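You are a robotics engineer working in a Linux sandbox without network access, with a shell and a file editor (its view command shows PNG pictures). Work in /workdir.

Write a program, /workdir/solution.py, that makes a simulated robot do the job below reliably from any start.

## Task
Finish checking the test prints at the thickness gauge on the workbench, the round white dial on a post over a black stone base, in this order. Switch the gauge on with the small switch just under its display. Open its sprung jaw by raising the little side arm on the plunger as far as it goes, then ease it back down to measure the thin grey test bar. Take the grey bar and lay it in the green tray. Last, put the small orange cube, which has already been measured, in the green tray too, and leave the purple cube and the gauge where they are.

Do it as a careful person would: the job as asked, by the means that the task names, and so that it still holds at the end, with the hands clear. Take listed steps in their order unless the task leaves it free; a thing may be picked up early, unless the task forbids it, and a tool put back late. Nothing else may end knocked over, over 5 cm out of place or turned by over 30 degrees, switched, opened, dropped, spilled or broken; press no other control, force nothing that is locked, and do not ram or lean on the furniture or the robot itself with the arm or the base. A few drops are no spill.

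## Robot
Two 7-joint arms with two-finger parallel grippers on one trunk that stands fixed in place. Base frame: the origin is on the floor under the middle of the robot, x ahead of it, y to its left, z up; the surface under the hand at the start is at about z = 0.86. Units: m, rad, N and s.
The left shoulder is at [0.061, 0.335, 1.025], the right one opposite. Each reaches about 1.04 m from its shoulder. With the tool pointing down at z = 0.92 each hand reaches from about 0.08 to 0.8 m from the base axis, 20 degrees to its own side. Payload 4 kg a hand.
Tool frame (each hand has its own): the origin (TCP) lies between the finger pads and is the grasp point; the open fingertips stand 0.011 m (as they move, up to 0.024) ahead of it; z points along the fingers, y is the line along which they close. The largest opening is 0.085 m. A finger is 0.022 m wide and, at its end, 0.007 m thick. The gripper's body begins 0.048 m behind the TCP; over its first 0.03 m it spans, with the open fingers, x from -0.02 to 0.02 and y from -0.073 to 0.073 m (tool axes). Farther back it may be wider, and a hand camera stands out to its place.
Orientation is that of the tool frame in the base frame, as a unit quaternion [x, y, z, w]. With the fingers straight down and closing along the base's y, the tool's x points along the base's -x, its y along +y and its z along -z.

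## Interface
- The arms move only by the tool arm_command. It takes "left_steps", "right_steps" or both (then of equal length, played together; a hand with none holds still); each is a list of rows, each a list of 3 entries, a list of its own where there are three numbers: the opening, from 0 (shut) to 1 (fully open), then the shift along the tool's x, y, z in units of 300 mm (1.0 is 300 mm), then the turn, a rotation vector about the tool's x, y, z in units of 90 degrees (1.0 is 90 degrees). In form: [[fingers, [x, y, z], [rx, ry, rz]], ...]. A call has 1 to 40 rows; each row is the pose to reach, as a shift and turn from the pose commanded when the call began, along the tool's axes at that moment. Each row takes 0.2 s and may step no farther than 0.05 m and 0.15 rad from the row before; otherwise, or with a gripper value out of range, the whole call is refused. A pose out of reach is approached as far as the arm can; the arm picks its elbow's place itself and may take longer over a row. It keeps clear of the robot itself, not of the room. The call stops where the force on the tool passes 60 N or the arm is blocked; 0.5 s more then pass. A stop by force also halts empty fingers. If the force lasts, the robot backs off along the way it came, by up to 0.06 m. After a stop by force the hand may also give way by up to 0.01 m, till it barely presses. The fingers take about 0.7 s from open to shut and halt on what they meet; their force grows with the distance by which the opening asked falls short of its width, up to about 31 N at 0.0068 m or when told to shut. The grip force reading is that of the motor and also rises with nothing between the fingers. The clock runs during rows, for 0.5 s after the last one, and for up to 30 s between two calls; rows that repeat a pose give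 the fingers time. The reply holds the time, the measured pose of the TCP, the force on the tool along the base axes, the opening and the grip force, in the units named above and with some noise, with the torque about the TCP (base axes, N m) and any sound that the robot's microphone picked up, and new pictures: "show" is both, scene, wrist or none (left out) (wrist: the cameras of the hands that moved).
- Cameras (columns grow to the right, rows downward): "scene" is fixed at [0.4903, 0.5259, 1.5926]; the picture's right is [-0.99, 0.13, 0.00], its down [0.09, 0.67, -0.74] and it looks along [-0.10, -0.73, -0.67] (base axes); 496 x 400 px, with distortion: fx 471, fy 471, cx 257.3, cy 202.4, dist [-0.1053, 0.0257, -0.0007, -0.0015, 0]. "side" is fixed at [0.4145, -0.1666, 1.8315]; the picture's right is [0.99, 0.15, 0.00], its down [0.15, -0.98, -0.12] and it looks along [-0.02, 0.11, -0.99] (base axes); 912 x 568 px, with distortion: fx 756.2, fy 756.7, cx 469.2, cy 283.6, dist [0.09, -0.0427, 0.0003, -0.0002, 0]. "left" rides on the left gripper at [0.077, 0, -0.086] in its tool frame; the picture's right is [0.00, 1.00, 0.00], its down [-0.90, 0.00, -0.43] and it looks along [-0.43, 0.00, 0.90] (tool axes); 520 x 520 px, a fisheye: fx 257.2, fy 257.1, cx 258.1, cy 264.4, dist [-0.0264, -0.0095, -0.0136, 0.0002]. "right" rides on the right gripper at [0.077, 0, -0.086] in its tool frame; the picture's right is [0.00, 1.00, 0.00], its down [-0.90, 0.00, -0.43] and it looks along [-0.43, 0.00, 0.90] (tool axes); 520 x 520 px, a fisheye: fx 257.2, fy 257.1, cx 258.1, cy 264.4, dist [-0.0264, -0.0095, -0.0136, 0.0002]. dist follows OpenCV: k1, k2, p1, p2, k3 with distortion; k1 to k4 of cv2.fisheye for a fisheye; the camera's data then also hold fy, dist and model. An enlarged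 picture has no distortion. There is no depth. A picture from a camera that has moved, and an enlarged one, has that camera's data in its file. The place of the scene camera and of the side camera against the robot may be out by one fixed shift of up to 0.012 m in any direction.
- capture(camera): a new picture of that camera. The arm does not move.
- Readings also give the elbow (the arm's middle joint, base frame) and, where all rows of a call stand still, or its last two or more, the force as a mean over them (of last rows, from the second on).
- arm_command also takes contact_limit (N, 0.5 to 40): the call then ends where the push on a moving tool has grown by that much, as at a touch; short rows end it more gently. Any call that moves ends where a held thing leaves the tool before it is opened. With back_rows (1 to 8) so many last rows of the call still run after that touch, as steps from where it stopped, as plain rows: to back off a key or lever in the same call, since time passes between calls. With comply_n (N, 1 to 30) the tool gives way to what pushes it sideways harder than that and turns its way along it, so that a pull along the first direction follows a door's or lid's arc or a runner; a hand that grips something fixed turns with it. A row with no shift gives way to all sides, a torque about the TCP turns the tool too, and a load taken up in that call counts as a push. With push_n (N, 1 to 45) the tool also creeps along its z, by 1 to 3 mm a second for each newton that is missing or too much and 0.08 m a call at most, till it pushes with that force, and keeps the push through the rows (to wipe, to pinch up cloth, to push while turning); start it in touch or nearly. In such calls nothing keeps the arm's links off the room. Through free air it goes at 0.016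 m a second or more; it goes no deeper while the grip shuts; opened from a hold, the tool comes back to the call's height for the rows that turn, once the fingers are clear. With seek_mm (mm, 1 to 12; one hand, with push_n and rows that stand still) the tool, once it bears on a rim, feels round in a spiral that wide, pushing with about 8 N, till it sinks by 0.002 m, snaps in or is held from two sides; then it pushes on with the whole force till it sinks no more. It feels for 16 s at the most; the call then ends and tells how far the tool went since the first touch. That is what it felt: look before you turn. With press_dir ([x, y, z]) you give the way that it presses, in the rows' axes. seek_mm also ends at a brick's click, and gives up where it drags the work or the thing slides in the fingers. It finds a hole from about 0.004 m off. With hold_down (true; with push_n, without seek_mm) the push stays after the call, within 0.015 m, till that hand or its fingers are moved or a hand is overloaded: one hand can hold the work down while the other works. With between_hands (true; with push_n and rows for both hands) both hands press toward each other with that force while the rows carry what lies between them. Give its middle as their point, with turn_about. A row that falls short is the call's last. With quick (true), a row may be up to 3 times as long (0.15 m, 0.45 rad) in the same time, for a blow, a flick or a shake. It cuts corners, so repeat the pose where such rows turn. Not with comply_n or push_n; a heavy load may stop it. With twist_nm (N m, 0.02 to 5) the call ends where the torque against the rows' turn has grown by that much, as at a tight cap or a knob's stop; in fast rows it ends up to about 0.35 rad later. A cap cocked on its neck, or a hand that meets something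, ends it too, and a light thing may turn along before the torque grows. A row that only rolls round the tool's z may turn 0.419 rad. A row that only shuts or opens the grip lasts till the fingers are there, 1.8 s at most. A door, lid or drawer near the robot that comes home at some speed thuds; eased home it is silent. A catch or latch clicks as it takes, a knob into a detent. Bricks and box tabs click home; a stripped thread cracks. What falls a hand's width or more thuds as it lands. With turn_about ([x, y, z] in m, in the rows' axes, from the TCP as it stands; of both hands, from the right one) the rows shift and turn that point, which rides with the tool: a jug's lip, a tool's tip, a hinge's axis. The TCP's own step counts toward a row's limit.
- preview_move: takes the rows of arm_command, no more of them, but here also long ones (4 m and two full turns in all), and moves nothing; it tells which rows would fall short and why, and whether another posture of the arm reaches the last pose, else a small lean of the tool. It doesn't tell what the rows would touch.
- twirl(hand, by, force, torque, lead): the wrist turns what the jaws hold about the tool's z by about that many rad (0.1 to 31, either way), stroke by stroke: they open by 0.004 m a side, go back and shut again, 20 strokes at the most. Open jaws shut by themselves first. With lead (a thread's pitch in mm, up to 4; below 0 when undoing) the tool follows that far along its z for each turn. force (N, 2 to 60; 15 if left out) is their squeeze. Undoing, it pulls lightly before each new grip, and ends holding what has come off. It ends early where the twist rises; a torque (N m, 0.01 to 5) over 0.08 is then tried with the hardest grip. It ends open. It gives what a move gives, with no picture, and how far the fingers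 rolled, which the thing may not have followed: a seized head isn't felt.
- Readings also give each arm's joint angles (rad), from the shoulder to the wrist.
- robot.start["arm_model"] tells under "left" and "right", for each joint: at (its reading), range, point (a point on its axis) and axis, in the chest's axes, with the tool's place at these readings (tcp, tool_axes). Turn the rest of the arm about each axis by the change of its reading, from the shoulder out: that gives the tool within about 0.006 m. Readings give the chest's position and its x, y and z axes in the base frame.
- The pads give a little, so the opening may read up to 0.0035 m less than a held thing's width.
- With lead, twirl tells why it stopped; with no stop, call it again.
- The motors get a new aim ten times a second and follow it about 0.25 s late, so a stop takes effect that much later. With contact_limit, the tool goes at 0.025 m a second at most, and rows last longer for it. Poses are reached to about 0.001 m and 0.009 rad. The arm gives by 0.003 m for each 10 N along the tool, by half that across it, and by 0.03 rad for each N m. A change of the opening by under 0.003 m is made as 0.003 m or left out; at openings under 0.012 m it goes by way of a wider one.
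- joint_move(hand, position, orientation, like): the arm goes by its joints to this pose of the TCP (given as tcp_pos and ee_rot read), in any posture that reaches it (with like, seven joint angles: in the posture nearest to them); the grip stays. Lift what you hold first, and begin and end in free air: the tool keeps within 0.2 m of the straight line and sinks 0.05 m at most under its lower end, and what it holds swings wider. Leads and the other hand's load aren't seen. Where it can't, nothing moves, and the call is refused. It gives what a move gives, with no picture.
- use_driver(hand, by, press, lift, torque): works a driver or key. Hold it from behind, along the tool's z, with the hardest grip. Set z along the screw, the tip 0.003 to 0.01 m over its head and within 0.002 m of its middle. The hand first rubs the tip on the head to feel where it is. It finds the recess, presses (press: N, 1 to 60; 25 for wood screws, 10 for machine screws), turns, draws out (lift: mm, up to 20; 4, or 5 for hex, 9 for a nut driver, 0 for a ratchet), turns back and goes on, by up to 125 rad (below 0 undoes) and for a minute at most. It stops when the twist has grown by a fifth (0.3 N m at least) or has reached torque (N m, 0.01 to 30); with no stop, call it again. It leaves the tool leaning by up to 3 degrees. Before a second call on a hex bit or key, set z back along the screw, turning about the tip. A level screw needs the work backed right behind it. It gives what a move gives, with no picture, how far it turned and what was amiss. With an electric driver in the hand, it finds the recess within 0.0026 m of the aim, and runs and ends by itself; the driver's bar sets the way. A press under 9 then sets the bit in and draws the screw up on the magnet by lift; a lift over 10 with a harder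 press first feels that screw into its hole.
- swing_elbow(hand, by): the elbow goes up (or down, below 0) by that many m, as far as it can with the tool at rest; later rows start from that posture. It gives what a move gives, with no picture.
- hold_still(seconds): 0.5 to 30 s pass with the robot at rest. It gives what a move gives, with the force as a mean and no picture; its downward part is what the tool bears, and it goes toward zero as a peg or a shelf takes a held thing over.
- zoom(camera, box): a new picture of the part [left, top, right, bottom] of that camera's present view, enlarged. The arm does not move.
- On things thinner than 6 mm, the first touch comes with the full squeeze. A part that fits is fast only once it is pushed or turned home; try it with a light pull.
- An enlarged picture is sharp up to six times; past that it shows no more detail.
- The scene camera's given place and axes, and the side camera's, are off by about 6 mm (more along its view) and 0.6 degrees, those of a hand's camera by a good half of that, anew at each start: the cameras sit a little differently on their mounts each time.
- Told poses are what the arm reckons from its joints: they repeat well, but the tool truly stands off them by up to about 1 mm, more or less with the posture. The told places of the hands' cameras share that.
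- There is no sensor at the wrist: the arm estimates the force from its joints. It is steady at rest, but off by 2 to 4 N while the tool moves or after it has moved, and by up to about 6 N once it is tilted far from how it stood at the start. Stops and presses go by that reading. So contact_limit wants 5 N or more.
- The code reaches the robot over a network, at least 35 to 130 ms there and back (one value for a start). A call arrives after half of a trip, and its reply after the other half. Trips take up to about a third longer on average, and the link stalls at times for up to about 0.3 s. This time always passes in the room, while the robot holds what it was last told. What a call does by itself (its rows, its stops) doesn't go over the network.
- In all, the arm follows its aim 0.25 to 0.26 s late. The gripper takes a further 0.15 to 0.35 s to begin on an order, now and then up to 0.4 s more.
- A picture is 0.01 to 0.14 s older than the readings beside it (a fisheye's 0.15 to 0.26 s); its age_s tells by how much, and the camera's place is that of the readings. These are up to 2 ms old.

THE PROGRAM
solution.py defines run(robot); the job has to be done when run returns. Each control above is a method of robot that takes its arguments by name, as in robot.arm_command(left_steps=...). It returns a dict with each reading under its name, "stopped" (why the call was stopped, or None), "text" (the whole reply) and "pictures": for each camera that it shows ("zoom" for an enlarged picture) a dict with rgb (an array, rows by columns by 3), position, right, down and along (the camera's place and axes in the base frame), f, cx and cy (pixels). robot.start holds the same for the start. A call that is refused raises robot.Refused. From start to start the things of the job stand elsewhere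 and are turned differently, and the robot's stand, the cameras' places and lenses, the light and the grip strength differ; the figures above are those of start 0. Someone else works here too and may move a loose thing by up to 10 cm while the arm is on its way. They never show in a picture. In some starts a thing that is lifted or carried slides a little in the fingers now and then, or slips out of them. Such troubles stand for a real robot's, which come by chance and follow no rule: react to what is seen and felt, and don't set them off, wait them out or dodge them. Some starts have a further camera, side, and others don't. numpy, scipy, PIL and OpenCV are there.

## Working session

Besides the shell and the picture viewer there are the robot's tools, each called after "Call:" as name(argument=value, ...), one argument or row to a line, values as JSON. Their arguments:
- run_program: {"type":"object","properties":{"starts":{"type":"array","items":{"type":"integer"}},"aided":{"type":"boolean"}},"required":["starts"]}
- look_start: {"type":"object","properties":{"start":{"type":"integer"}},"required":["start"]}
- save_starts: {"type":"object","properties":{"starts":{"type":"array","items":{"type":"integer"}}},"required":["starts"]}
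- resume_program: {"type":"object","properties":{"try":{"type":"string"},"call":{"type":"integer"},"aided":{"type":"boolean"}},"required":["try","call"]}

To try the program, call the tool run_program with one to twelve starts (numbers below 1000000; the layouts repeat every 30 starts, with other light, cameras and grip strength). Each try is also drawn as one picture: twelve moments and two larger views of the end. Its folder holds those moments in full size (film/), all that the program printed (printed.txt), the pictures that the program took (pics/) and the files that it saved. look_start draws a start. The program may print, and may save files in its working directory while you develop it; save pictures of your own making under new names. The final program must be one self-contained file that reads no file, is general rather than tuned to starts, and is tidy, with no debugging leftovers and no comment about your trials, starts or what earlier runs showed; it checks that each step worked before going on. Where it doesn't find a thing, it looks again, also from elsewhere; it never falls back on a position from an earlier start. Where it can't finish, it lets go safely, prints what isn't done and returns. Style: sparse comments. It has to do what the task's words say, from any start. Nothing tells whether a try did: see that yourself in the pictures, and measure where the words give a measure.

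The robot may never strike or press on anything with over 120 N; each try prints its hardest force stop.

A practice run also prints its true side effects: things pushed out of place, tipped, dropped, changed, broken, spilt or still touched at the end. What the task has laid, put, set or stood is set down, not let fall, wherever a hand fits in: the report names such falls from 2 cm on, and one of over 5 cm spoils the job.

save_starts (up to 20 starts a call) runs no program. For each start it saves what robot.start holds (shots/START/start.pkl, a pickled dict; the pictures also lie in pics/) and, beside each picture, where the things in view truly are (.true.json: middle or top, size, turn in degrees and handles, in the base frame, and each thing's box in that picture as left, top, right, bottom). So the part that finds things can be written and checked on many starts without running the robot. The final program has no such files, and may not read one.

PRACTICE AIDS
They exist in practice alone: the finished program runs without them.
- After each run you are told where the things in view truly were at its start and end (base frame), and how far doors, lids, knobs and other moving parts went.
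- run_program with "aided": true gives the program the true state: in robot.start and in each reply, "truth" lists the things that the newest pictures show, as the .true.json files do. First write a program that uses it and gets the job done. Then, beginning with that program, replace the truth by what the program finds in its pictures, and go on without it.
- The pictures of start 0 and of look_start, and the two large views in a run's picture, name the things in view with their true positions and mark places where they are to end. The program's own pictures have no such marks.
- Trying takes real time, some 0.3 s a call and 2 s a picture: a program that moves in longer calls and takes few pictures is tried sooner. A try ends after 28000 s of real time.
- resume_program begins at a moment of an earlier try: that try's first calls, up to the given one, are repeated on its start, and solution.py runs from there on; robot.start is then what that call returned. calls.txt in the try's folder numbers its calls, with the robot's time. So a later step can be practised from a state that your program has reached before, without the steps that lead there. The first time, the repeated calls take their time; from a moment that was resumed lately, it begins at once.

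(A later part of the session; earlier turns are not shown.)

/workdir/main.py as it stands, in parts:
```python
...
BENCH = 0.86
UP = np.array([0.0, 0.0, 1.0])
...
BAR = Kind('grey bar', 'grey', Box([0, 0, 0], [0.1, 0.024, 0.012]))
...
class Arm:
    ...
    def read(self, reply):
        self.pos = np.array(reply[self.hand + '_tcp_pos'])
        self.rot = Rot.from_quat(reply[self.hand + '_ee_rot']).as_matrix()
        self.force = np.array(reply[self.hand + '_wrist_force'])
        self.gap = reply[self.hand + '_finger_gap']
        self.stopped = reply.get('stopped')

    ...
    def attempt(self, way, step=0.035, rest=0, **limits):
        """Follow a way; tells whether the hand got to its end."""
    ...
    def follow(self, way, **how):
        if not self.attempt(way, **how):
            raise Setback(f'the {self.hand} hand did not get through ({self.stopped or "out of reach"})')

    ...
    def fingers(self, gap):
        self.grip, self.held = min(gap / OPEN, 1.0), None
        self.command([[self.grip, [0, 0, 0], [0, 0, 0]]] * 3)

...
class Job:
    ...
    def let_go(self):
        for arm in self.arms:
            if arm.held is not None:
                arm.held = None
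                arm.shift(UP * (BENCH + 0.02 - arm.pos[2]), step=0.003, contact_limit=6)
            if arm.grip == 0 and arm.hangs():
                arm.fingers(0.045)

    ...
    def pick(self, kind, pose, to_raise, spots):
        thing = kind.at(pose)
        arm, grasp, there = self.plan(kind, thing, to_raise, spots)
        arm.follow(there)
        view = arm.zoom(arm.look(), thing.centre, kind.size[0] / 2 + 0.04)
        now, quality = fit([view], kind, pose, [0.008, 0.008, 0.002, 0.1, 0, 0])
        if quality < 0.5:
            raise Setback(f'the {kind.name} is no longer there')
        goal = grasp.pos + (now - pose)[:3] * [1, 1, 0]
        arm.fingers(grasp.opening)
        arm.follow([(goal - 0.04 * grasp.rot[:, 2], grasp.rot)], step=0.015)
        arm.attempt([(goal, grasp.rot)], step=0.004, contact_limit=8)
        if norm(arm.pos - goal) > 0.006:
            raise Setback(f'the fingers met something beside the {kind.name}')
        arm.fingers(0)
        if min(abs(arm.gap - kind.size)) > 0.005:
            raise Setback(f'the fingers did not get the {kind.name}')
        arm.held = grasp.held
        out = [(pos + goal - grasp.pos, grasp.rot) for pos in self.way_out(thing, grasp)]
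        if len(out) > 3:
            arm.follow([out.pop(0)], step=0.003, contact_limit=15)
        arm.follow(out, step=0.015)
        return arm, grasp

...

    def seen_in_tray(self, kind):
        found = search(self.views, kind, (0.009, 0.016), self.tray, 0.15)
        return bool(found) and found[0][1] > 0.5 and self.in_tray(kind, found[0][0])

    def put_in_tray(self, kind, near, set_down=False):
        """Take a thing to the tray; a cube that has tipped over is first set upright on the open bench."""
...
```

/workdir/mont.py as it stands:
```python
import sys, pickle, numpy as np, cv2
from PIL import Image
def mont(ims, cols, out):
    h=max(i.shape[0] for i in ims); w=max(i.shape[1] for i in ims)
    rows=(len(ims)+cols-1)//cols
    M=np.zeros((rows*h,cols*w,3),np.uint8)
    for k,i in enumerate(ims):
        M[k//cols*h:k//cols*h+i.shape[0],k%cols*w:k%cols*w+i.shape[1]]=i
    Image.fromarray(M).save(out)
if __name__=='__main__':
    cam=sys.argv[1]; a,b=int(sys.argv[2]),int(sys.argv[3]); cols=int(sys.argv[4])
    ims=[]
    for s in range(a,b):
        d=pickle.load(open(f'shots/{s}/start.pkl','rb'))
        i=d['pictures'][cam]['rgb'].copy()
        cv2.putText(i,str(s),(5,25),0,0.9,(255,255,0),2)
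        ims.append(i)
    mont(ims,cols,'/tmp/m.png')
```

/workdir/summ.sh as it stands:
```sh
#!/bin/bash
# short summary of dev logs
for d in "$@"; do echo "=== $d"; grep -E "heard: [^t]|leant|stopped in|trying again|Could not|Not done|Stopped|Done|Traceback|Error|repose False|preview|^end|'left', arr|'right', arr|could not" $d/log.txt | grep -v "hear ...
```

Call:
run_program(
  starts=[53,28,0,5,22,1],
  aided=true,
)

```text
start 53: the program ran to its end; ended at 306 s after 206 calls; force stops 0; side effects: none; picture: runs/016_start53/film.png
truly, at the start (base frame, m): thickness gauge power switch middle [0.688, -0.12, 1.026], turned to -24.0 degrees (shut -24.0, open 24.0); thickness gauge lifter middle [0.715, -0.141, 0.96], slid to 0.0115 (shut 0.0, open 0.05); printed test bar middle [0.691, -0.125, 0.901], turned 180.0 degrees; done tray top [0.307, -0.069, 0.863], turned -103.0 degrees; test cube middle [0.458, -0.188, 0.872], turned -59.0 degrees; drone battery middle [0.611, 0.08, 0.873], turned -90.0 degrees; drone battery middle [0.61, 0.145, 0.873], turned -88.0 degrees; drone battery middle [0.598, 0.21, 0.873], turned -82.0 degrees; drone battery charger power switch middle [0.653, 0.052, 0.883], turned to -24.0 degrees (shut -24.0, open 24.0); done tray middle [0.307, -0.069, 0.885], turned -103.0 degrees; finished sensor board middle [0.547, 0.35, 0.864], turned -85.0 degrees; arbor press ram middle [0.72, -0.35, 1.123], slid to -0.0 (shut 0.0, open 0.07); drone battery charger middle [0.74, 0.13, 0.889], turned -90.0 degrees; spool roller middle [0.516, -0.25, 0.869], turned -94.0 degrees; test cube middle [0.614, -0.12, 0.872], turned -90.0 degrees; spool roller middle [0.52, -0.325, 0.869], turned -96.0 degrees
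truly, at the end (base frame, m): thickness gauge power switch middle [0.688, -0.12, 1.036], turned to 24.0 degrees (shut -24.0, open 24.0); thickness gauge lifter middle [0.715, -0.141, 0.949], slid to -0.0 (shut 0.0, open 0.05); printed test bar middle [0.295, -0.099, 0.875], turned -179.0 degrees; done tray top [0.307, -0.069, 0.863], turned -103.0 degrees; test cube middle [0.311, -0.04, 0.875], turned -28.0 degrees; done tray middle [0.307, -0.069, 0.885], turned -103.0 degrees; spool roller middle [0.516, -0.25, 0.869], turned -94.0 degrees; arbor press ram middle [0.72, -0.35, 1.123], slid to -0.0 (shut 0.0, open 0.07); spool roller middle [0.52, -0.325, 0.869], turned -96.0 degrees; drone battery middle [0.598, 0.21, 0.873], turned -82.0 degrees; drone battery middle [0.61, 0.145, 0.873], turned -88.0 degrees; test cube middle [0.614, -0.12, 0.872], turned -90.0 degrees; board test jig lever middle [0.769, 0.336, 1.199], turned to -0.0 degrees (shut 0.0, open 95.0); finished sensor board middle [0.547, 0.35, 0.864], turned -85.0 degrees; drone battery middle [0.611, 0.08, 0.873], turned -90.0 degrees; spool roller middle [0.53, -0.4, 0.869], turned -85.0 degrees
truly, parts that move: thickness gauge power switch turns from -24 (shut) to 24 (open) degrees: -24 at the start, -24 to 24 on the way, 24 at the end; thickness gauge lifter slides from 0 (shut) to 50 (open) mm: 11.5 at the start, -0 to 50 on the way, -0 at the end; drone battery charger power switch turns from -24 (shut) to 24 (open) degrees: -24 at the start, -24 to -24 on the way, -24 at the end; arbor press ram slides from 0 (shut) to 70 (open) mm: -0 at the start, -0 to -0 on the way, -0 at the end; board test jig lever turns from 0 (shut) to 95 (open) degrees: -0 at the start, -0 to -0 on the way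, -0 at the end; board test jig pin plate slides from 0 (shut) to 70 (open) mm: -0 at the start, -0 to -0 on the way, -0 at the end; blue parts cabinet bottom row fourth drawer slides from 0 (shut) to 100 (open) mm: -0 at the start, -0 to -0 on the way, -0 at the end; arbor press lever turns from 0 (shut) to 95 (open) degrees: -0 at the start, -0 to -0 on the way, -0 at the end

start 28: the program ran to its end; ended at 198 s after 127 calls; force stops 0; side effects: none; picture: runs/016_start28/film.png
truly, at the start (base frame, m): thickness gauge power switch middle [0.688, -0.12, 1.026], turned to -24.0 degrees (shut -24.0, open 24.0); thickness gauge lifter middle [0.715, -0.141, 0.96], slid to 0.0115 (shut 0.0, open 0.05); printed test bar middle [0.691, -0.125, 0.901], turned 180.0 degrees; done tray top [0.332, -0.121, 0.863], turned 177.0 degrees; test cube middle [0.556, -0.051, 0.872], turned -85.0 degrees; done tray middle [0.332, -0.121, 0.885], turned 177.0 degrees; spool roller middle [0.516, -0.25, 0.869], turned -94.0 degrees; spool roller middle [0.519, -0.325, 0.869], turned -96.0 degrees; drone battery middle [0.536, 0.097, 0.873], turned -88.0 degrees; drone battery middle [0.538, 0.032, 0.873], turned -90.0 degrees; drone battery middle [0.524, 0.162, 0.873], turned -82.0 degrees; spool roller middle [0.53, -0.4, 0.869], turned -85.0 degrees; test cube middle [0.54, -0.168, 0.872], turned -90.0 degrees; arbor press ram middle [0.72, -0.35, 1.123], slid to -0.0 (shut 0.0, open 0.07); drone battery charger power switch middle [0.653, 0.052, 0.883], turned to -24.0 degrees (shut -24.0, open 24.0); wire drawer middle [0.368, -0.23, 0.739], slid to 0.0 (shut 0.0, open 0.34)
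truly, at the end (base frame, m): thickness gauge power switch middle [0.688, -0.12, 1.036], turned to 24.0 degrees (shut -24.0, open 24.0); thickness gauge lifter middle [0.715, -0.141, 0.949], slid to -0.0 (shut 0.0, open 0.05); printed test bar middle [0.346, -0.139, 0.869], turned 162.0 degrees; done tray top [0.332, -0.121, 0.863], turned 177.0 degrees; test cube middle [0.27, -0.135, 0.875], turned -78.0 degrees; done tray middle [0.332, -0.121, 0.885], turned 177.0 degrees; drone battery middle [0.524, 0.162, 0.873], turned -82.0 degrees; spool roller middle [0.516, -0.25, 0.869], turned -94.0 degrees; test cube middle [0.54, -0.168, 0.872], turned -90.0 degrees; drone battery middle [0.536, 0.097, 0.873], turned -88.0 degrees; arbor press ram middle [0.72, -0.35, 1.123], slid to -0.0 (shut 0.0, open 0.07); spool roller middle [0.519, -0.325, 0.869], turned -96.0 degrees; drone battery middle [0.538, 0.032, 0.873], turned -90.0 degrees; board test jig lever middle [0.769, 0.335, 1.199], turned to -0.0 degrees (shut 0.0, open 95.0); finished sensor board middle [0.547, 0.35, 0.864], turned -85.0 degrees; spool roller middle [0.53, -0.4, 0.869], turned -85.0 degrees
truly, parts that move: thickness gauge power switch turns from -24 (shut) to 24 (open) degrees: -24 at the start, -24 to 24 on the way, 24 at the end; thickness gauge lifter slides from 0 (shut) to 50 (open) mm: 11.5 at the start, -0 to 50 on the way, -0 at the end; arbor press ram slides from 0 (shut) to 70 (open) mm: -0 at the start, -0 to -0 on the way, -0 at the end; drone battery charger power switch turns from -24 (shut) to 24 (open) degrees: -24 at the start, -24 to -24 on the way, -24 at the end; wire drawer slides from 0 (shut) to 340 (open) mm: 0 at the start, 0 to 0 on the way, 0 at the end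; board test jig lever turns from 0 (shut) to 95 (open) degrees: -0 at the start, -0 to -0 on the way, -0 at the end; arbor press lever turns from 0 (shut) to 95 (open) degrees: -0 at the start, -0 to -0 on the way, -0 at the end; servos drawer slides from 0 (shut) to 340 (open) mm: 0 at the start, 0 to 0 on the way, 0 at the end

start 0: the program ran to its end; ended at 224 s after 152 calls; force stops 0; side effects: none; picture: runs/016_start0/film.png
truly, at the start (base frame, m): thickness gauge power switch middle [0.688, -0.07, 1.026], turned to -24.0 degrees (shut -24.0, open 24.0); thickness gauge lifter middle [0.715, -0.091, 0.96], slid to 0.0115 (shut 0.0, open 0.05); printed test bar middle [0.691, -0.075, 0.901], turned 180.0 degrees; done tray top [0.32, -0.11, 0.863], turned -173.0 degrees; test cube middle [0.593, -0.069, 0.872], turned -38.0 degrees; drone battery middle [0.536, 0.127, 0.873], turned -88.0 degrees; drone battery middle [0.524, 0.192, 0.873], turned -82.0 degrees; drone battery middle [0.538, 0.062, 0.873], turned -90.0 degrees; drone battery charger power switch middle [0.653, 0.102, 0.883], turned to -24.0 degrees (shut -24.0, open 24.0); done tray middle [0.32, -0.11, 0.885], turned -173.0 degrees; test cube middle [0.54, -0.138, 0.872], turned -90.0 degrees; drone battery charger middle [0.74, 0.18, 0.889], turned -90.0 degrees; finished sensor board middle [0.547, 0.4, 0.864], turned -85.0 degrees; spool roller middle [0.516, -0.2, 0.869], turned -94.0 degrees; board test jig lever middle [0.769, 0.385, 1.199], turned to -0.0 degrees (shut 0.0, open 95.0); spool roller middle [0.519, -0.275, 0.869], turned -96.0 degrees
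truly, at the end (base frame, m): thickness gauge power switch middle [0.688, -0.07, 1.036], turned to 24.0 degrees (shut -24.0, open 24.0); thickness gauge lifter middle [0.715, -0.091, 0.949], slid to -0.0 (shut 0.0, open 0.05); printed test bar middle [0.347, -0.108, 0.869], turned 97.0 degrees; done tray top [0.32, -0.11, 0.863], turned -173.0 degrees; test cube middle [0.289, -0.116, 0.875], turned 7.0 degrees; done tray middle [0.32, -0.11, 0.885], turned -173.0 degrees; drone battery middle [0.524, 0.192, 0.873], turned -82.0 degrees; spool roller middle [0.516, -0.2, 0.869], turned -94.0 degrees; arbor press ram middle [0.72, -0.3, 1.123], slid to -0.0 (shut 0.0, open 0.07); drone battery middle [0.536, 0.127, 0.873], turned -88.0 degrees; test cube middle [0.54, -0.138, 0.872], turned -90.0 degrees; spool roller middle [0.519, -0.275, 0.869], turned -96.0 degrees; drone battery middle [0.538, 0.062, 0.873], turned -90.0 degrees; spool roller middle [0.53, -0.35, 0.869], turned -85.0 degrees
truly, parts that move: thickness gauge power switch turns from -24 (shut) to 24 (open) degrees: -24 at the start, -24 to 24 on the way, 24 at the end; thickness gauge lifter slides from 0 (shut) to 50 (open) mm: 11.5 at the start, -0 to 50 on the way, -0 at the end; drone battery charger power switch turns from -24 (shut) to 24 (open) degrees: -24 at the start, -24 to -24 on the way, -24 at the end; board test jig lever turns from 0 (shut) to 95 (open) degrees: -0 at the start, -0 to -0 on the way, -0 at the end; arbor press ram slides from 0 (shut) to 70 (open) mm: -0 at the start, -0 to -0 on the way, -0 at the end; arbor press lever turns from 0 (shut) to 95 (open) degrees: -0 at the start, -0 to -0 on the way, -0 at the end

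start 5: the program ran to its end; ended at 205 s after 128 calls; force stops 0; side effects: none; picture: runs/016_start5/film.png
truly, at the start (base frame, m): thickness gauge power switch middle [0.688, -0.12, 1.026], turned to -24.0 degrees (shut -24.0, open 24.0); thickness gauge lifter middle [0.715, -0.141, 0.96], slid to 0.0115 (shut 0.0, open 0.05); printed test bar middle [0.691, -0.125, 0.901], turned 180.0 degrees; done tray top [0.336, -0.072, 0.863], turned -16.0 degrees; test cube middle [0.591, -0.059, 0.872], turned -75.0 degrees; done tray middle [0.336, -0.072, 0.885], turned -16.0 degrees; drone battery middle [0.538, 0.117, 0.873], turned -90.0 degrees; drone battery middle [0.536, 0.182, 0.873], turned -88.0 degrees; test cube middle [0.54, -0.083, 0.872], turned -90.0 degrees; drone battery middle [0.524, 0.247, 0.873], turned -82.0 degrees; drone battery charger power switch middle [0.653, 0.052, 0.883], turned to -24.0 degrees (shut -24.0, open 24.0); spool roller middle [0.516, -0.25, 0.869], turned -94.0 degrees; spool roller middle [0.52, -0.325, 0.869], turned -96.0 degrees
truly, at the end (base frame, m): thickness gauge power switch middle [0.688, -0.12, 1.036], turned to 24.0 degrees (shut -24.0, open 24.0); thickness gauge lifter middle [0.715, -0.141, 0.949], slid to -0.0 (shut 0.0, open 0.05); printed test bar middle [0.362, -0.081, 0.869], turned 163.0 degrees; done tray top [0.336, -0.072, 0.863], turned -17.0 degrees; test cube middle [0.29, -0.073, 0.875], turned 104.0 degrees; done tray middle [0.336, -0.072, 0.885], turned -17.0 degrees; drone battery middle [0.536, 0.182, 0.873], turned -88.0 degrees; drone battery middle [0.524, 0.247, 0.873], turned -82.0 degrees; spool roller middle [0.516, -0.25, 0.869], turned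 -94.0 degrees; drone battery middle [0.538, 0.117, 0.873], turned -90.0 degrees; test cube middle [0.54, -0.083, 0.872], turned -90.0 degrees; arbor press ram middle [0.72, -0.35, 1.123], slid to -0.0 (shut 0.0, open 0.07); spool roller middle [0.52, -0.325, 0.869], turned -96.0 degrees; board test jig lever middle [0.769, 0.336, 1.199], turned to -0.0 degrees (shut 0.0, open 95.0); finished sensor board middle [0.547, 0.35, 0.864], turned -85.0 degrees; spool roller middle [0.53, -0.4, 0.869], turned -85.0 degrees
truly, parts that move: thickness gauge power switch turns from -24 (shut) to 24 (open) degrees: -24 at the start, -24 to 24 on the way, 24 at the end; thickness gauge lifter slides from 0 (shut) to 50 (open) mm: 11.5 at the start, -0 to 50 on the way, -0 at the end; drone battery charger power switch turns from -24 (shut) to 24 (open) degrees: -24 at the start, -24 to -24 on the way, -24 at the end; board test jig lever turns from 0 (shut) to 95 (open) degrees: -0 at the start, -0 to -0 on the way, -0 at the end; arbor press ram slides from 0 (shut) to 70 (open) mm: -0 at the start, -0 to -0 on the way, -0 at the end; arbor press lever turns from 0 (shut) to 95 (open) degrees: -0 at the start, -0 to -0 on the way, -0 at the end; blue parts cabinet bottom row fourth drawer slides from 0 (shut) to 100 (open) mm: -0 at the start, -0 to -0 on the way, -0 at the end

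start 22: the program ran to its end; ended at 209 s after 128 calls; force stops 0; side effects: none; picture: runs/016_start22/film.png
truly, at the start (base frame, m): thickness gauge power switch middle [0.738, -0.12, 1.026], turned to -24.0 degrees (shut -24.0, open 24.0); thickness gauge lifter middle [0.765, -0.141, 0.96], slid to 0.0115 (shut 0.0, open 0.05); printed test bar middle [0.741, -0.125, 0.901], turned 180.0 degrees; done tray top [0.372, -0.009, 0.863], turned -89.0 degrees; test cube middle [0.642, -0.261, 0.872], turned -10.0 degrees; spool roller middle [0.566, -0.25, 0.869], turned -94.0 degrees; done tray middle [0.372, -0.009, 0.885], turned -89.0 degrees; spool roller middle [0.57, -0.325, 0.869], turned -96.0 degrees; test cube middle [0.59, -0.165, 0.872], turned -90.0 degrees; spool roller middle [0.58, -0.4, 0.869], turned -85.0 degrees; arbor press ram middle [0.77, -0.35, 1.123], slid to -0.0 (shut 0.0, open 0.07); drone battery middle [0.586, 0.1, 0.873], turned -88.0 degrees; drone battery middle [0.588, 0.035, 0.873], turned -90.0 degrees; drone battery middle [0.574, 0.165, 0.873], turned -82.0 degrees; wire drawer middle [0.418, -0.23, 0.739], slid to 0.0 (shut 0.0, open 0.34)
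truly, at the end (base frame, m): thickness gauge power switch middle [0.738, -0.12, 1.036], turned to 24.0 degrees (shut -24.0, open 24.0); thickness gauge lifter middle [0.765, -0.141, 0.949], slid to -0.0 (shut 0.0, open 0.05); printed test bar middle [0.373, -0.039, 0.869], turned -178.0 degrees; done tray top [0.372, -0.009, 0.863], turned -89.0 degrees; test cube middle [0.373, 0.022, 0.875], turned 16.0 degrees; done tray middle [0.372, -0.009, 0.885], turned -89.0 degrees; drone battery middle [0.574, 0.165, 0.873], turned -82.0 degrees; spool roller middle [0.566, -0.25, 0.869], turned -94.0 degrees; test cube middle [0.59, -0.165, 0.872], turned -90.0 degrees; drone battery middle [0.586, 0.1, 0.873], turned -88.0 degrees; spool roller middle [0.57, -0.325, 0.869], turned -96.0 degrees; drone battery middle [0.588, 0.035, 0.873], turned -90.0 degrees
truly, parts that move: thickness gauge power switch turns from -24 (shut) to 24 (open) degrees: -24 at the start, -24 to 24 on the way, 24 at the end; thickness gauge lifter slides from 0 (shut) to 50 (open) mm: 11.5 at the start, -0 to 50 on the way, -0 at the end; arbor press ram slides from 0 (shut) to 70 (open) mm: -0 at the start, -0 to -0 on the way, -0 at the end; wire drawer slides from 0 (shut) to 340 (open) mm: 0 at the start, 0 to 0 on the way, 0 at the end; drone battery charger power switch turns from -24 (shut) to 24 (open) degrees: -24 at the start, -24 to -24 on the way, -24 at the end; servos drawer slides from 0 (shut) to 340 (open) mm: 0 at the start, 0 to 0 on the way, 0 at the end; arbor press lever turns from 0 (shut) to 95 (open) degrees: -0 at the start, -0 to -0 on the way, -0 at the end

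start 1: the program ran to its end; ended at 398 s after 269 calls; force stops 0; side effects: none; picture: runs/016_start1/film.png
truly, at the start (base frame, m): thickness gauge power switch middle [0.688, -0.07, 1.026], turned to -24.0 degrees (shut -24.0, open 24.0); thickness gauge lifter middle [0.715, -0.091, 0.96], slid to 0.0115 (shut 0.0, open 0.05); printed test bar middle [0.691, -0.075, 0.901], turned 180.0 degrees; done tray top [0.282, 0.166, 0.863], turned 108.0 degrees; test cube middle [0.573, 0.069, 0.872], turned -121.0 degrees; done tray middle [0.282, 0.166, 0.885], turned 108.0 degrees; drone battery middle [0.568, 0.26, 0.873], turned -82.0 degrees; drone battery middle [0.58, 0.195, 0.873], turned -88.0 degrees; spool roller middle [0.516, -0.2, 0.869], turned -94.0 degrees; drone battery middle [0.582, 0.13, 0.873], turned -90.0 degrees; spool roller middle [0.519, -0.275, 0.869], turned -96.0 degrees; arbor press ram middle [0.72, -0.3, 1.123], slid to -0.0 (shut 0.0, open 0.07); finished sensor board middle [0.547, 0.4, 0.864], turned -85.0 degrees; spool roller middle [0.53, -0.35, 0.869], turned -85.0 degrees; test cube middle [0.584, -0.07, 0.872], turned -90.0 degrees; drone battery charger power switch middle [0.653, 0.102, 0.883], turned to -24.0 degrees (shut -24.0, open 24.0)
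truly, at the end (base frame, m): thickness gauge power switch middle [0.688, -0.07, 1.036], turned to 24.0 degrees (shut -24.0, open 24.0); thickness gauge lifter middle [0.715, -0.091, 0.949], slid to -0.0 (shut 0.0, open 0.05); printed test bar middle [0.27, 0.191, 0.869], turned -73.0 degrees; done tray top [0.282, 0.166, 0.863], turned 108.0 degrees; test cube middle [0.298, 0.106, 0.875], turned 78.0 degrees; done tray middle [0.282, 0.166, 0.885], turned 108.0 degrees; spool roller middle [0.516, -0.2, 0.869], turned -94.0 degrees; arbor press ram middle [0.72, -0.3, 1.123], slid to -0.0 (shut 0.0, open 0.07); spool roller middle [0.519, -0.275, 0.869], turned -96.0 degrees; drone battery middle [0.58, 0.195, 0.873], turned -88.0 degrees; drone battery middle [0.568, 0.26, 0.873], turned -82.0 degrees; drone battery middle [0.582, 0.13, 0.873], turned -90.0 degrees; spool roller middle [0.53, -0.35, 0.869], turned -85.0 degrees; test cube middle [0.584, -0.07, 0.872], turned -90.0 degrees
truly, parts that move: thickness gauge power switch turns from -24 (shut) to 24 (open) degrees: -24 at the start, -24 to 24 on the way, 24 at the end; thickness gauge lifter slides from 0 (shut) to 50 (open) mm: 11.5 at the start, -0 to 50 on the way, -0 at the end; arbor press ram slides from 0 (shut) to 70 (open) mm: -0 at the start, -0 to -0 on the way, -0 at the end; drone battery charger power switch turns from -24 (shut) to 24 (open) degrees: -24 at the start, -24 to -24 on the way, -24 at the end; arbor press lever turns from 0 (shut) to 95 (open) degrees: -0 at the start, -0 to -0 on the way, -0 at the end
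```

```bash
cd /workdir; ./summ.sh runs/016_*
```

```text
=== runs/016_start0
   -> ('right', array([-0.,  0., 29.,  0.]), array([-0.0389,  0.    ,  0.0214]), np.float64(0.0117)) cpu 0.8
   [79] arm_command stopped in row 4 (right hand): the held thing left the tool; the commanded pose is now the []
grey bar: it slipped out of the fingers; trying again
   -> ('right', array([-1.,  0., 29.,  0.]), array([-0.0389,  0.    ,  0.0214]), np.float64(0.0138)) cpu 0.9
   -> ('right', array([-39.,   0.,   0.,   0.]), array([-0.    ,  0.    ,  0.0124]), np.float64(0.0153)) cpu 0.8
Done: the gauge is on, the bar is measured, and bar and cube lie in the tray.
end 152 221.5
=== runs/016_start1
   -> ('left', array([-0.,  0., 29.,  0.]), array([-0.0389,  0.    ,  0.0214]), np.float64(0.0114)) cpu 1.1
   -> ('left', array([60.,  0.,  0.,  0.]), array([-0.    ,  0.    ,  0.0124]), np.float64(0.0159)) cpu 0.9
   [115] arm_command stopped in row 9 (left hand): the held thing left the tool; the commanded pose is now the  []
orange cube: it slipped out of the fingers; trying again
   -> ('left', array([ 40.,   0., -12.,   0.]), array([0.003 , 0.    , 0.0142]), np.float64(0.0162)) cpu 0.9
   [144] arm_command stopped in row 5 (left hand): the held thing left the tool; the commanded pose is now the  []
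orange cube: it slipped out of the fingers; trying again
   -> ('left', array([27.,  0.,  0.,  0.]), array([-0.    ,  0.    ,  0.0124]), np.float64(0.0022)) cpu 0.7
orange cube: the fingers met something beside the orange cube; trying again
   -> ('left', array([118.,  -0.,   0.,   0.]), array([-0.    ,  0.    ,  0.0124]), np.float64(0.0028)) cpu 0.9
   [193] arm_command stopped in row 1 (left hand): the held thing left the tool; the commanded pose is now the  []
orange cube: it slipped out of the fingers; trying again
   -> ('left', array([100.,  -0.,   0.,   0.]), array([-0.    ,  0.    ,  0.0124]), np.float64(0.0192)) cpu 2.9
   [228] arm_command stopped in row 17 (left hand): the held thing left the tool; the commanded pose is now the []
orange cube: it slipped out of the fingers; trying again
   -> ('left', array([132.,   0.,   0.,   0.]), array([-0.    ,  0.    ,  0.0124]), np.float64(0.0152)) cpu 1.0
Done: the gauge is on, the bar is measured, and bar and cube lie in the tray.
end 269 396.0
=== runs/016_start22
   -> ('right', array([-0.,  0., 29.,  0.]), array([-0.0389,  0.    ,  0.0214]), np.float64(0.0115)) cpu 0.7
   -> ('right', array([-10.,  -0.,   0.,   0.]), array([-0.    ,  0.    ,  0.0124]), np.float64(0.0132)) cpu 0.7
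Done: the gauge is on, the bar is measured, and bar and cube lie in the tray.
end 128 206.4
=== runs/016_start28
   -> ('right', array([-0.,  0., 29.,  0.]), array([-0.0389,  0.    ,  0.0214]), np.float64(0.014)) cpu 0.9
   -> ('right', array([4., 0., 0., 0.]), array([-0.    ,  0.    ,  0.0124]), np.float64(0.0162)) cpu 1.2
Done: the gauge is on, the bar is measured, and bar and cube lie in the tray.
end 127 195.5
=== runs/016_start5
   -> ('right', array([-0.,  0., 29.,  0.]), array([-0.0389,  0.    ,  0.0214]), np.float64(0.0122)) cpu 0.8
   -> ('right', array([-164.,   -0.,    0.,    0.]), array([-0.    ,  0.    ,  0.0124]), np.float64(0.0122)) cpu 1.1
Done: the gauge is on, the bar is measured, and bar and cube lie in the tray.
end 128 202.6
=== runs/016_start53
   -> ('right', array([ 0.,  0., 29.,  0.]), array([-0.0389,  0.    ,  0.0214]), np.float64(0.0117)) cpu 1.0
   [79] arm_command stopped in row 4 (right hand): the held thing left the tool; the commanded pose is now the []
grey bar: it slipped out of the fingers; trying again
   -> ('left', array([ 2.,  0., 29.,  0.]), array([-0.0389,  0.    ,  0.0214]), np.float64(0.0134)) cpu 1.0
   [107] arm_command stopped in row 8 (left hand): the held thing left the tool; the commanded pose is now the  []
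grey bar: it slipped out of the fingers; trying again
   -> ('right', array([-28.,   0.,   0.,   0.]), array([-0.    ,  0.    ,  0.0137]), np.float64(0.0154)) cpu 1.0
   -> ('right', array([-59.,  -0.,   0.,   0.]), array([-0.    ,  0.    ,  0.0124]), np.float64(0.0162)) cpu 0.6
Done: the gauge is on, the bar is measured, and bar and cube lie in the tray.
end 206 305.4
```

```bash
cd /workdir; sed -n '/put_cube/,$p' runs/016_start1/log.txt | cut -c1-210
```

```text
[93] t=157 put_cube
  [95] search green tray [0.87, 0.51, 0.46, 0.4, 0.25] err [-2.8 -1.   0. ] [-0.1  0.   0. ]
  [95] search orange cube [0.71, 0.42, 0.41, 0.37, 0.37] err [-0.9 -0.1  0.5] [-2.3  0.   0. ]
[95] t=157 inspect
  [103] search orange cube [0.99, 0.95, 0.55, 0.04] err [ 1.7 -0.  -1.8] [ 0.  -0.   0.3]
  [103] fit orange cube q 0.98 err [ 1.6  0.3 -2. ] [ 1.7 -1.1  1.5]
  [103] fit orange cube q 0.99 err [ 1.   0.3 -1.2] [0.7 0.  0. ]
[103] t=167 lost_top
    face [0. 0. 1.] [0.99, 0.96]
   -> [] cpu 0.4
[103] t=167 pick
[103] t=167 plan
   -> ('left', array([60.,  0.,  0.,  0.]), array([-0.    ,  0.    ,  0.0124]), np.float64(0.0159)) cpu 0.9
  [108] fit orange cube q 0.99 err [ 0.1  0.9 -0.3] [1. 0. 0.]
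   [113] moved orange [0.572, 0.069, 0.873] -119.0 -> [0.572, 0.069, 0.953] -120.0 tilt 0 
   -> 0.0252 cpu 1.1
[113] t=182 lay
   [115] moved orange [0.573, 0.069, 0.952] -120.0 -> [0.441, 0.1, 0.872] -141.0 tilt 0 
   [115] arm_command stopped in row 9 (left hand): the held thing left the tool; the commanded pose is now the  []
orange cube: it slipped out of the fingers; trying again
[115] t=185 let_go
  [122] search green tray [0.86, 0.5, 0.45, 0.31, 0.25] err [-2.5 -1.1  0. ] [0.1 0.  0. ]
  [122] search orange cube [0.72, 0.46, 0.35] err [ 2.  -0.9 -8.7] [-1.2  1.6  2.3]
[122] t=194 inspect
  [130] search orange cube [0.96, 0.31] err [-0.1 -0.2  0.9] [-0.5 -4.6  4.1]
  [130] fit orange cube q 0.94 err [ 0.2 -0.3 -0.8] [-0.7 -2.5  2. ]
  [130] fit orange cube q 0.95 err [ 0.6 -0.1 -2.1] [0.6 0.  0. ]
[130] t=203 lost_top
    face [0. 0. 1.] [0.95, 0.96]
   -> [] cpu 0.2
[130] t=203 pick
[130] t=203 plan
   -> ('left', array([ 40.,   0., -12.,   0.]), array([0.003 , 0.    , 0.0142]), np.float64(0.0162)) cpu 0.9
  [135] fit orange cube q 0.96 err [ 0.   0.3 -0.5] [-0.5  0.   0. ]
   [140] moved orange [0.441, 0.1, 0.873] -140.0 -> [0.44, 0.1, 0.954] -140.0 tilt 1 
   -> 0.0252 cpu 1.1
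[140] t=218 lay
   [142] moved orange [0.44, 0.1, 0.954] -140.0 -> [0.321, 0.132, 0.955] -177.0 tilt 0 
  [143] fit green tray q 1.00 err [-1.2 -0.7  0. ] [0.2 0.  0. ]
   [144] moved orange [0.321, 0.132, 0.955] -177.0 -> [0.311, 0.14, 0.875] -153.0 tilt 0 
   [144] arm_command stopped in row 5 (left hand): the held thing left the tool; the commanded pose is now the  []
orange cube: it slipped out of the fingers; trying again
[144] t=222 let_go
  [151] search green tray [0.76, 0.35, 0.31, 0.3, 0.21] err [-2.2 -1.2  0. ] [0.2 0.  0. ]
  [151] search orange cube [0.68, 0.45] err [ -1.8   2.7 -17.3] [-3.  11.9 14.6]
[151] t=231 inspect
  [159] search orange cube [0.84, 0.6, 0.45] err [-0.8 -0.5  0.4] [-0.8  0.1  6.1]
  [159] fit orange cube q 0.72 err [-0.3  0.   0.6] [ 0.7  2.  33.7]
  [159] fit orange cube q 0.74 err [-0.  -0.1 -2.6] [0.4 0.  0. ]
[159] t=239 lost_top
    face [0. 0. 1.] [0.97, 0.95]
   -> [] cpu 0.2
[159] t=239 pick
[159] t=239 plan
   -> ('left', array([27.,  0.,  0.,  0.]), array([-0.    ,  0.    ,  0.0124]), np.float64(0.0022)) cpu 0.7
  [164] fit orange cube q 0.94 err [ 0.7  0.7 -1.3] [-0.5  0.   0. ]
   [167] short left [0.1 0.3 9.3] 0.01 [ 0.3 -1.1  3.1]
orange cube: the fingers met something beside the orange cube; trying again
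[167] t=248 let_go
  [173] search green tray [0.86, 0.44, 0.41, 0.36, 0.23] err [-2.9 -1.7  0. ] [-0.1  0.   0. ]
  [173] search orange cube [0.83, 0.45] err [  1.3   0.9 -15.2] [ 1.3  4.6 14. ]
[173] t=257 inspect
  [181] search orange cube [0.87, 0.6, 0.41] err [-0.   0.1  0.4] [0.1 0.6 5.7]
  [181] fit orange cube q 0.76 err [0.3 0.4 1.7] [ 0.8  2.7 30.4]
  [181] fit orange cube q 0.75 err [-0.1 -0.3 -2.1] [0.8 0.  0. ]
[181] t=264 lost_top
    face [0. 0. 1.] [0.95, 0.95]
   -> [] cpu 0.2
[181] t=264 pick
[181] t=264 plan
   -> ('left', array([118.,  -0.,   0.,   0.]), array([-0.    ,  0.    ,  0.0124]), np.float64(0.0028)) cpu 0.9
  [186] fit orange cube q 0.99 err [-0.5 -0.  -1.1] [2.3 0.  0. ]
   [191] moved orange [0.311, 0.139, 0.875] -152.0 -> [0.31, 0.14, 0.952] -152.0 tilt 0 
   -> 0.0248 cpu 1.1
[191] t=280 lay
   [193] moved orange [0.31, 0.14, 0.952] -152.0 -> [0.286, 0.112, 0.876] 178.0 tilt 90 
   [193] arm_command stopped in row 1 (left hand): the held thing left the tool; the commanded pose is now the  []
orange cube: it slipped out of the fingers; trying again
[193] t=281 let_go
  [200] search green tray [0.85, 0.4, 0.38, 0.27, 0.27] err [-2.5 -0.9  0. ] [0. 0. 0.]
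  [200] search orange cube [0.85, 0.4] err [  0.3   0.8 -13.6] [-0.7 11.7  4.9]
[200] t=292 inspect
  [208] search orange cube [0.88] err [ 0.6 -4.8 -1.6] [ -3.5 -11.8  10.7]
  [208] fit orange cube q 0.86 err [ 1.4 -3.9 -0.1] [-2.9 -6.3 13.9]
  [208] fit orange cube q 0.84 err [-1.  -2.9 -0.6] [1.2 0.  0. ]
[208] t=302 lost_top
    face [0. 0. 1.] [0.24, 0.25]
    face [-0.98 -0.18 -0.  ] [0.29]
[208] t=302 inspect
  [216] search orange cube [0.98] err [-5.   1.3 -3.3] [ 5.2 18.2  8.3]
  [216] fit orange cube q 0.95 err [-2.5 -0.5 -1.5] [ 4.6  9.1 -0.2]
  [216] fit orange cube q 0.91 err [-1.1 -0.1 -1.8] [1.5 0.  0. ]
    face [ 0.18 -0.98  0.  ] [0.25]
    face [0.98 0.18 0.  ] [0.93]
   -> [array([0.9841, 0.1778, 0.    ])] cpu 2.9
[216] t=313 pick
[216] t=313 plan
   -> ('left', array([100.,  -0.,   0.,   0.]), array([-0.    ,  0.    ,  0.0124]), np.float64(0.0192)) cpu 2.9
  [221] fit orange cube q 0.97 err [-0.2 -2.1  2.5] [1.1 0.  0. ]
   [226] moved orange [0.285, 0.112, 0.875] 9.0 -> [0.285, 0.111, 0.951] 161.0 tilt 89 
   -> 0.0248 cpu 3.1
[226] t=329 lay
   [228] moved orange [0.285, 0.111, 0.951] 160.0 -> [0.383, 0.02, 0.872] 132.0 tilt 0 
   [228] arm_command stopped in row 17 (left hand): the held thing left the tool; the commanded pose is now the []
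orange cube: it slipped out of the fingers; trying again
[228] t=335 let_go
  [235] search green tray [0.87, 0.77, 0.49, 0.37, 0.25] err [-2.6 -1.3  0. ] [-0.1  0.   0. ]
  [235] search orange cube [0.74, 0.47, 0.42, 0.3, 0.3] err [-1.  -1.9 -4.3] [-2.9  9.5 -4.5]
[235] t=346 inspect
  [243] search orange cube [0.98, 0.52] err [-1.  -2.   0.6] [ 0.7 -0.3 -0.4]
  [243] fit orange cube q 0.97 err [-0.8 -2.3 -0.5] [ 0.3 -0.3 -2.5]
  [243] fit orange cube q 0.96 err [-1.  -2.2 -0.2] [-0.1  0.   0. ]
[243] t=355 lost_top
    face [0. 0. 1.] [0.99, 0.96]
   -> [] cpu 0.2
[243] t=355 pick
[243] t=355 plan
   -> ('left', array([132.,   0.,   0.,   0.]), array([-0.    ,  0.    ,  0.0124]), np.float64(0.0152)) cpu 1.0
  [249] fit orange cube q 0.99 err [-1.2  1.1 -1.1] [0.5 0.  0. ]
   [254] moved orange [0.382, 0.02, 0.873] 132.0 -> [0.383, 0.02, 0.953] 132.0 tilt 0 
   -> 0.0248 cpu 1.2
[254] t=376 lay
   [256] moved orange [0.383, 0.02, 0.953] 132.0 -> [0.296, 0.106, 0.956] 78.0 tilt 0 
  [257] fit green tray q 1.00 err [-0.4  1.7  0. ] [-0.5  0.   0. ]
   [258] moved orange [0.296, 0.106, 0.956] 78.0 -> [0.297, 0.106, 0.9] 78.0 tilt 0 
   [259] moved orange [0.297, 0.106, 0.9] 78.0 -> [0.298, 0.106, 0.876] 78.0 tilt 0 
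   [259] short left [ 0.7 -0.5  9.9] 0.01 [ 0.  -0.8  2.9]
   -> (array([0.2986, 0.107 , 0.8754]), array([ 0.0608,  0.0005, -0.0096])) cpu 0.6
  [267] search green tray [0.85, 0.85, 0.49, 0.42, 0.27] err [-2.2 -1.1  0. ] [0.3 0.  0. ]
  [267] search orange cube [0.82] err [ -0.   -0.2 -12.8] [ 3.3 -5.8 -2.4]
[267] t=396 check_tray
  [269] search green tray [0.85, 0.49, 0.42, 0.42, 0.27] err [-2.3 -0.8  0. ] [0.3 0.  0. ]
  [269] search grey bar [0.88, 0.5, 0.1, 0.09, 0.05] err [-0.8  0.1 -8.1] [-0.2 -9.4  6.5]
  [269] search orange cube [0.81] err [ -0.9  -0.3 -12.6] [ 3.3 -4.4  1.7]
Done: the gauge is on, the bar is measured, and bar and cube lie in the tray.
end 269 396.0
```

```bash
cd /workdir; sed -n '/put_bar/,/put_cube/p' runs/016_start53/log.txt | cut -c1-210
```

```text
[52] t=93 put_bar
   [55] repose True
   [56] repose True
  [60] search green tray [0.89, 0.47, 0.45, 0.4, 0.34] err [-2.3 -0.7  0. ] [-0.7  0.   0. ]
  [60] search grey bar [0.88, 0.65, 0.5, 0.49, 0.44] err [-2.7  0.1 -0.6] [-0.1  2.1 14.8]
[60] t=108 inspect
  [68] search grey bar [0.94, 0.55, 0.53, 0.21, 0.08] err [-0.2  0.2 -1.4] [-0.6  1.4 -5.5]
  [68] fit grey bar q 0.79 err [ 1.6 -0.1 -2.3] [ 0.1  0.  14.6]
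  [68] fit grey bar q 0.88 err [ 1.4  0.2 -2.7] [0.1 0.  0. ]
  [68] fit grey bar q 0.44 err [-2.5  5.7  8.8] [-0.5  0.  90. ]
[68] t=117 pick
[68] t=117 plan
   -> ('right', array([ 0.,  0., 29.,  0.]), array([-0.0389,  0.    ,  0.0214]), np.float64(0.0117)) cpu 1.0
  [73] fit grey bar q 0.95 err [ 2.  -0.  -2.3] [0.2 0.  0. ]
   [78] moved thickness gauge lifter [0.715, -0.141, 0.96] None -> [0.715, -0.141, 0.949] None tilt None -0.0
   [78] moved printed test bar [0.691, -0.124, 0.901] 180.0 -> [0.689, -0.087, 0.901] -180.0 tilt 0 
   [79] arm_command stopped in row 4 (right hand): the held thing left the tool; the commanded pose is now the []
grey bar: it slipped out of the fingers; trying again
[79] t=132 let_go
  [86] search green tray [0.89, 0.48, 0.47, 0.43, 0.32] err [-2.  -0.7  0. ] [-0.8  0.   0. ]
  [86] search grey bar [0.92, 0.68, 0.47, 0.42, 0.36] err [-0.8  0.5 -0.5] [ 0.   2.6 -4.2]
[86] t=142 inspect
  [94] search grey bar [1.0, 0.59, 0.54, 0.21, 0.19] err [ 3.5 -0.1 -4. ] [-0.2  0.4  0.1]
  [94] fit grey bar q 1.00 err [ 1.4  0.1 -2.3] [-0.4  0.9 -0.1]
  [94] fit grey bar q 0.97 err [ 1.9  0.1 -2.4] [-0.2  0.   0. ]
  [94] fit grey bar q 0.41 err [-12.6   5.    3.1] [-0.1  0.  90. ]
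[94] t=151 pick
[94] t=151 plan
   -> ('left', array([ 2.,  0., 29.,  0.]), array([-0.0389,  0.    ,  0.0214]), np.float64(0.0134)) cpu 1.0
  [100] fit grey bar q 0.95 err [ 3.8  0.4 -0.9] [0. 0. 0.]
   [102] moved printed test bar [0.688, -0.087, 0.901] -178.0 -> [0.696, -0.09, 0.901] -178.0 tilt 0 
   [103] moved printed test bar [0.696, -0.09, 0.901] -178.0 -> [0.717, -0.096, 0.901] -179.0 tilt 0 
   [104] moved printed test bar [0.717, -0.096, 0.901] -179.0 -> [0.718, -0.091, 0.901] 176.0 tilt 0 
   [105] moved printed test bar [0.718, -0.091, 0.901] 176.0 -> [0.622, -0.09, 0.944] 177.0 tilt 2 
   -> 0.0239 cpu 1.2
[105] t=171 lay
   [107] moved printed test bar [0.622, -0.09, 0.944] 177.0 -> [0.47, -0.11, 0.872] 152.0 tilt 90 
   [107] arm_command stopped in row 8 (left hand): the held thing left the tool; the commanded pose is now the  []
grey bar: it slipped out of the fingers; trying again
[107] t=173 let_go
  [114] search green tray [0.88, 0.47, 0.44, 0.4, 0.39] err [-1.8 -1.3  0. ] [-0.9  0.   0. ]
  [114] search grey bar [0.43, 0.32, 0.32, 0.09, 0.06] err [-4.2 -5.5  4.4] [0.2 5.9 7. ]
[114] t=184 inspect
  [122] search grey bar [0.49, 0.3, 0.27] err [-2.7 -5.2  3.9] [0.7 5.5 4.4]
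  [122] fit grey bar q 0.49 err [-2.7 -5.   3.4] [0.4 3.7 3.4]
  [122] fit grey bar q 0.47 err [-3.3 -4.8  2.7] [-0.2  0.   0. ]
  [122] fit grey bar q 0.69 err [-1.1  0.7 -2.7] [ 0.1  0.  90. ]
[122] t=192 pick
[122] t=192 plan
   -> ('right', array([-28.,   0.,   0.,   0.]), array([-0.    ,  0.    ,  0.0137]), np.float64(0.0154)) cpu 1.0
  [127] fit grey bar q 0.91 err [ 3.8 -1.7 -2.9] [-0.1  0.  90. ]
   [132] moved printed test bar [0.47, -0.109, 0.872] 152.0 -> [0.47, -0.11, 0.952] 152.0 tilt 90 
   -> 0.0121 cpu 1.2
[132] t=206 lay
   [134] moved printed test bar [0.47, -0.11, 0.952] 152.0 -> [0.293, -0.1, 0.955] -179.0 tilt 90 
  [135] fit green tray q 0.94 err [-1.4 -1.5  0. ] [-0.9  0.   0. ]
   [136] moved printed test bar [0.293, -0.1, 0.955] -179.0 -> [0.295, -0.1, 0.899] -179.0 tilt 91 
   [137] moved printed test bar [0.295, -0.1, 0.899] -179.0 -> [0.295, -0.099, 0.875] -179.0 tilt 90 
   [137] short right [ 0.8  0.4 10.1] 0.0 [ 0.1 -0.7  0.3]
   -> (array([ 0.2988, -0.0991,  0.8751]), array([-0.0295, -0.0007, -0.0099])) cpu 0.3
  [145] search green tray [0.9, 0.48, 0.48, 0.28, 0.28] err [-1.9 -1.1  0. ] [-0.5  0.   0. ]
  [145] search grey bar [0.49, 0.27, 0.16, 0.08, 0.06] err [-0.6 -3.6 -8.5] [ 0.5 -0.6 12. ]
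  [147] search green tray [0.9, 0.48, 0.42, 0.33, 0.29] err [-2.2 -0.8  0. ] [-0.4  0.   0. ]
  [147] search grey bar [0.49, 0.28, 0.07, 0.03, 0.03] err [-0.4 -3.8 -9.9] [-0.3  0.5 13.6]
[147] t=226 inspect
  [155] search grey bar [0.49, 0.3, 0.3] err [ 2.3 -7.8  5.4] [-0.2  1.8 -6.9]
  [155] fit grey bar q 0.48 err [ 1.2 -6.8 11.7] [-1.1  8.  -6.9]
  [155] fit grey bar q 0.43 err [-0.1 -6.9 10.7] [0.1 0.  0. ]
  [155] fit grey bar q 0.72 err [ 1.2 -0.7 -2.7] [ 0.5  0.  90. ]
[155] t=236 put_cube
```

```bash
cd /workdir; cat devtumble.py; cat vv.py; python3 vv.py 400 3 016_start53:68,122,155
```

```text
# ==== practice scenario: tip the cube on purpose, then let the program right it ====
def _scenario(robot):
    job=Job(robot)
    try:
        job.get_ready(); job.find_gauge(); job.leave_gauge()
        pose=job.locate(CUBE,None); job.lost_top(pose)
        sides=sorted(CUBE.at(pose).normals(),key=lambda n:abs(n[2]))[:4]
        k=int(robot.start['right_tcp_pos'][0]*1e4)%4
        try:
            arm,g=job.pick(CUBE,pose,[sides[k]],job.bench_spots); near=job.lay(arm,g,job.bench_spots)
        except Setback as e: print('scenario',e); job.let_go(); near=pose
        print('==== righting')
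        job.put_in_tray(CUBE,near); job.survey(); print('in tray',job.seen_in_tray(CUBE,job.views,job.tray,0.15))
    except Setback as e: print('STOP',e)
_run=_scenario
import pickle,glob,numpy as np,cv2,main
from main import *
from mont import mont
def views(run):
    out=[]
    for n,pic,off,hid,wood,K in pickle.load(open(f'runs/{run}/views.pkl','rb')):
        v=View(pic,off,[Box(*b) for b in hid],wood); v.n=n; v.K=K; v.rgb=np.ascontiguousarray(pic['rgb']); out.append(v)
    return out
def label(im,t):
    im=im.copy(); cv2.putText(im,str(t),(3,16),0,0.5,(255,255,0),1); return im
if __name__=='__main__':
    import sys
    sz=int(sys.argv[1]); cols=int(sys.argv[2]); ims=[]
    for a in sys.argv[3:]:
        run,ns=a.split(':'); V={v.n:v for v in views(run)}
        for n in ns.split(','):
            m=None
            if '/' in n: n,m=n.split('/')
            v=V[int(n)]; im=v.rgb if m is None else np.dstack([(np.nan_to_num(v.maps[m],nan=0.3).clip(0,1)*255).astype(np.uint8)]*3)
            ims.append(label(cv2.resize(im,(sz,sz),interpolation=cv2.INTER_AREA),run[-7:]+' '+n))
    mont(ims,cols,'/tmp/m.png')
```

View /tmp/m.png

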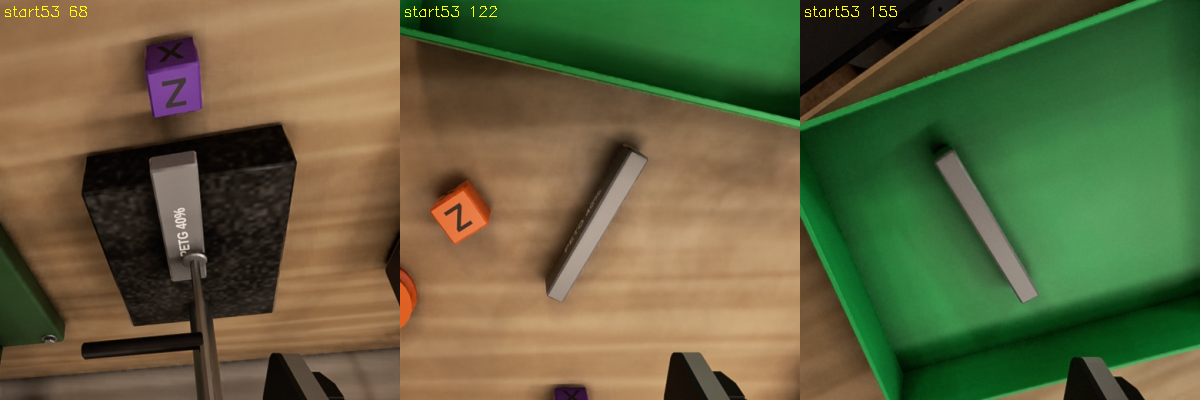

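```bash
cd /workdir; python3 - <<'E'
s=open('main.py').read()
def rep(a,b):
    global s
    assert s.count(a)==1,(s.count(a),a)
    s=s.replace(a,b)
rep('''        arm.fingers(grasp.opening)
        arm.follow([(arm.pos + 0.06 * UP, rot), ''','''        arm.fingers(grasp.opening)
        if grasp.width < 0.018:
            self.tip_flat(arm, pos + 0.017 * UP)
        arm.follow([(arm.pos + 0.06 * UP, rot), ''')
rep('''    def seen_in_tray(self, kind):''','''    def tip_flat(self, arm, pos):
        """Nudge a bar that was set down on its edge over onto its face, towards the tray's middle."""
        inward = arm.rot[:, 1] * np.sign(arm.rot[:, 1] @ (self.tray[:3] - pos))
        arm.attempt([(pos, arm.rot), (pos + 0.024 * inward, arm.rot)], step=0.003, contact_limit=8)

    def seen_in_tray(self, kind):''')
open('main.py','w').write(s)
E
cat > devside.py <<'E'
def _scenario(robot):
    job=Job(robot)
    job.gauge=np.array([0.715,-0.12,BENCH,0,0,0])
    for arm in job.arms: arm.mount_quality=1
    job.right.mount=np.zeros(3); job.left.grip=0; job.let_go()
    job.put_in_tray(BAR,job.left.pos)
_run=_scenario
E
cat main.py dev.py devside.py > solution.py; grep "finger pads" runs/016_start53/log.txt
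```

```text
  [7] fit finger pads q 0.57 [ 0.6 -0.1 -1.5]
  [11] fit finger pads q 0.57 [ 1.7  1.9 -5.2]
```

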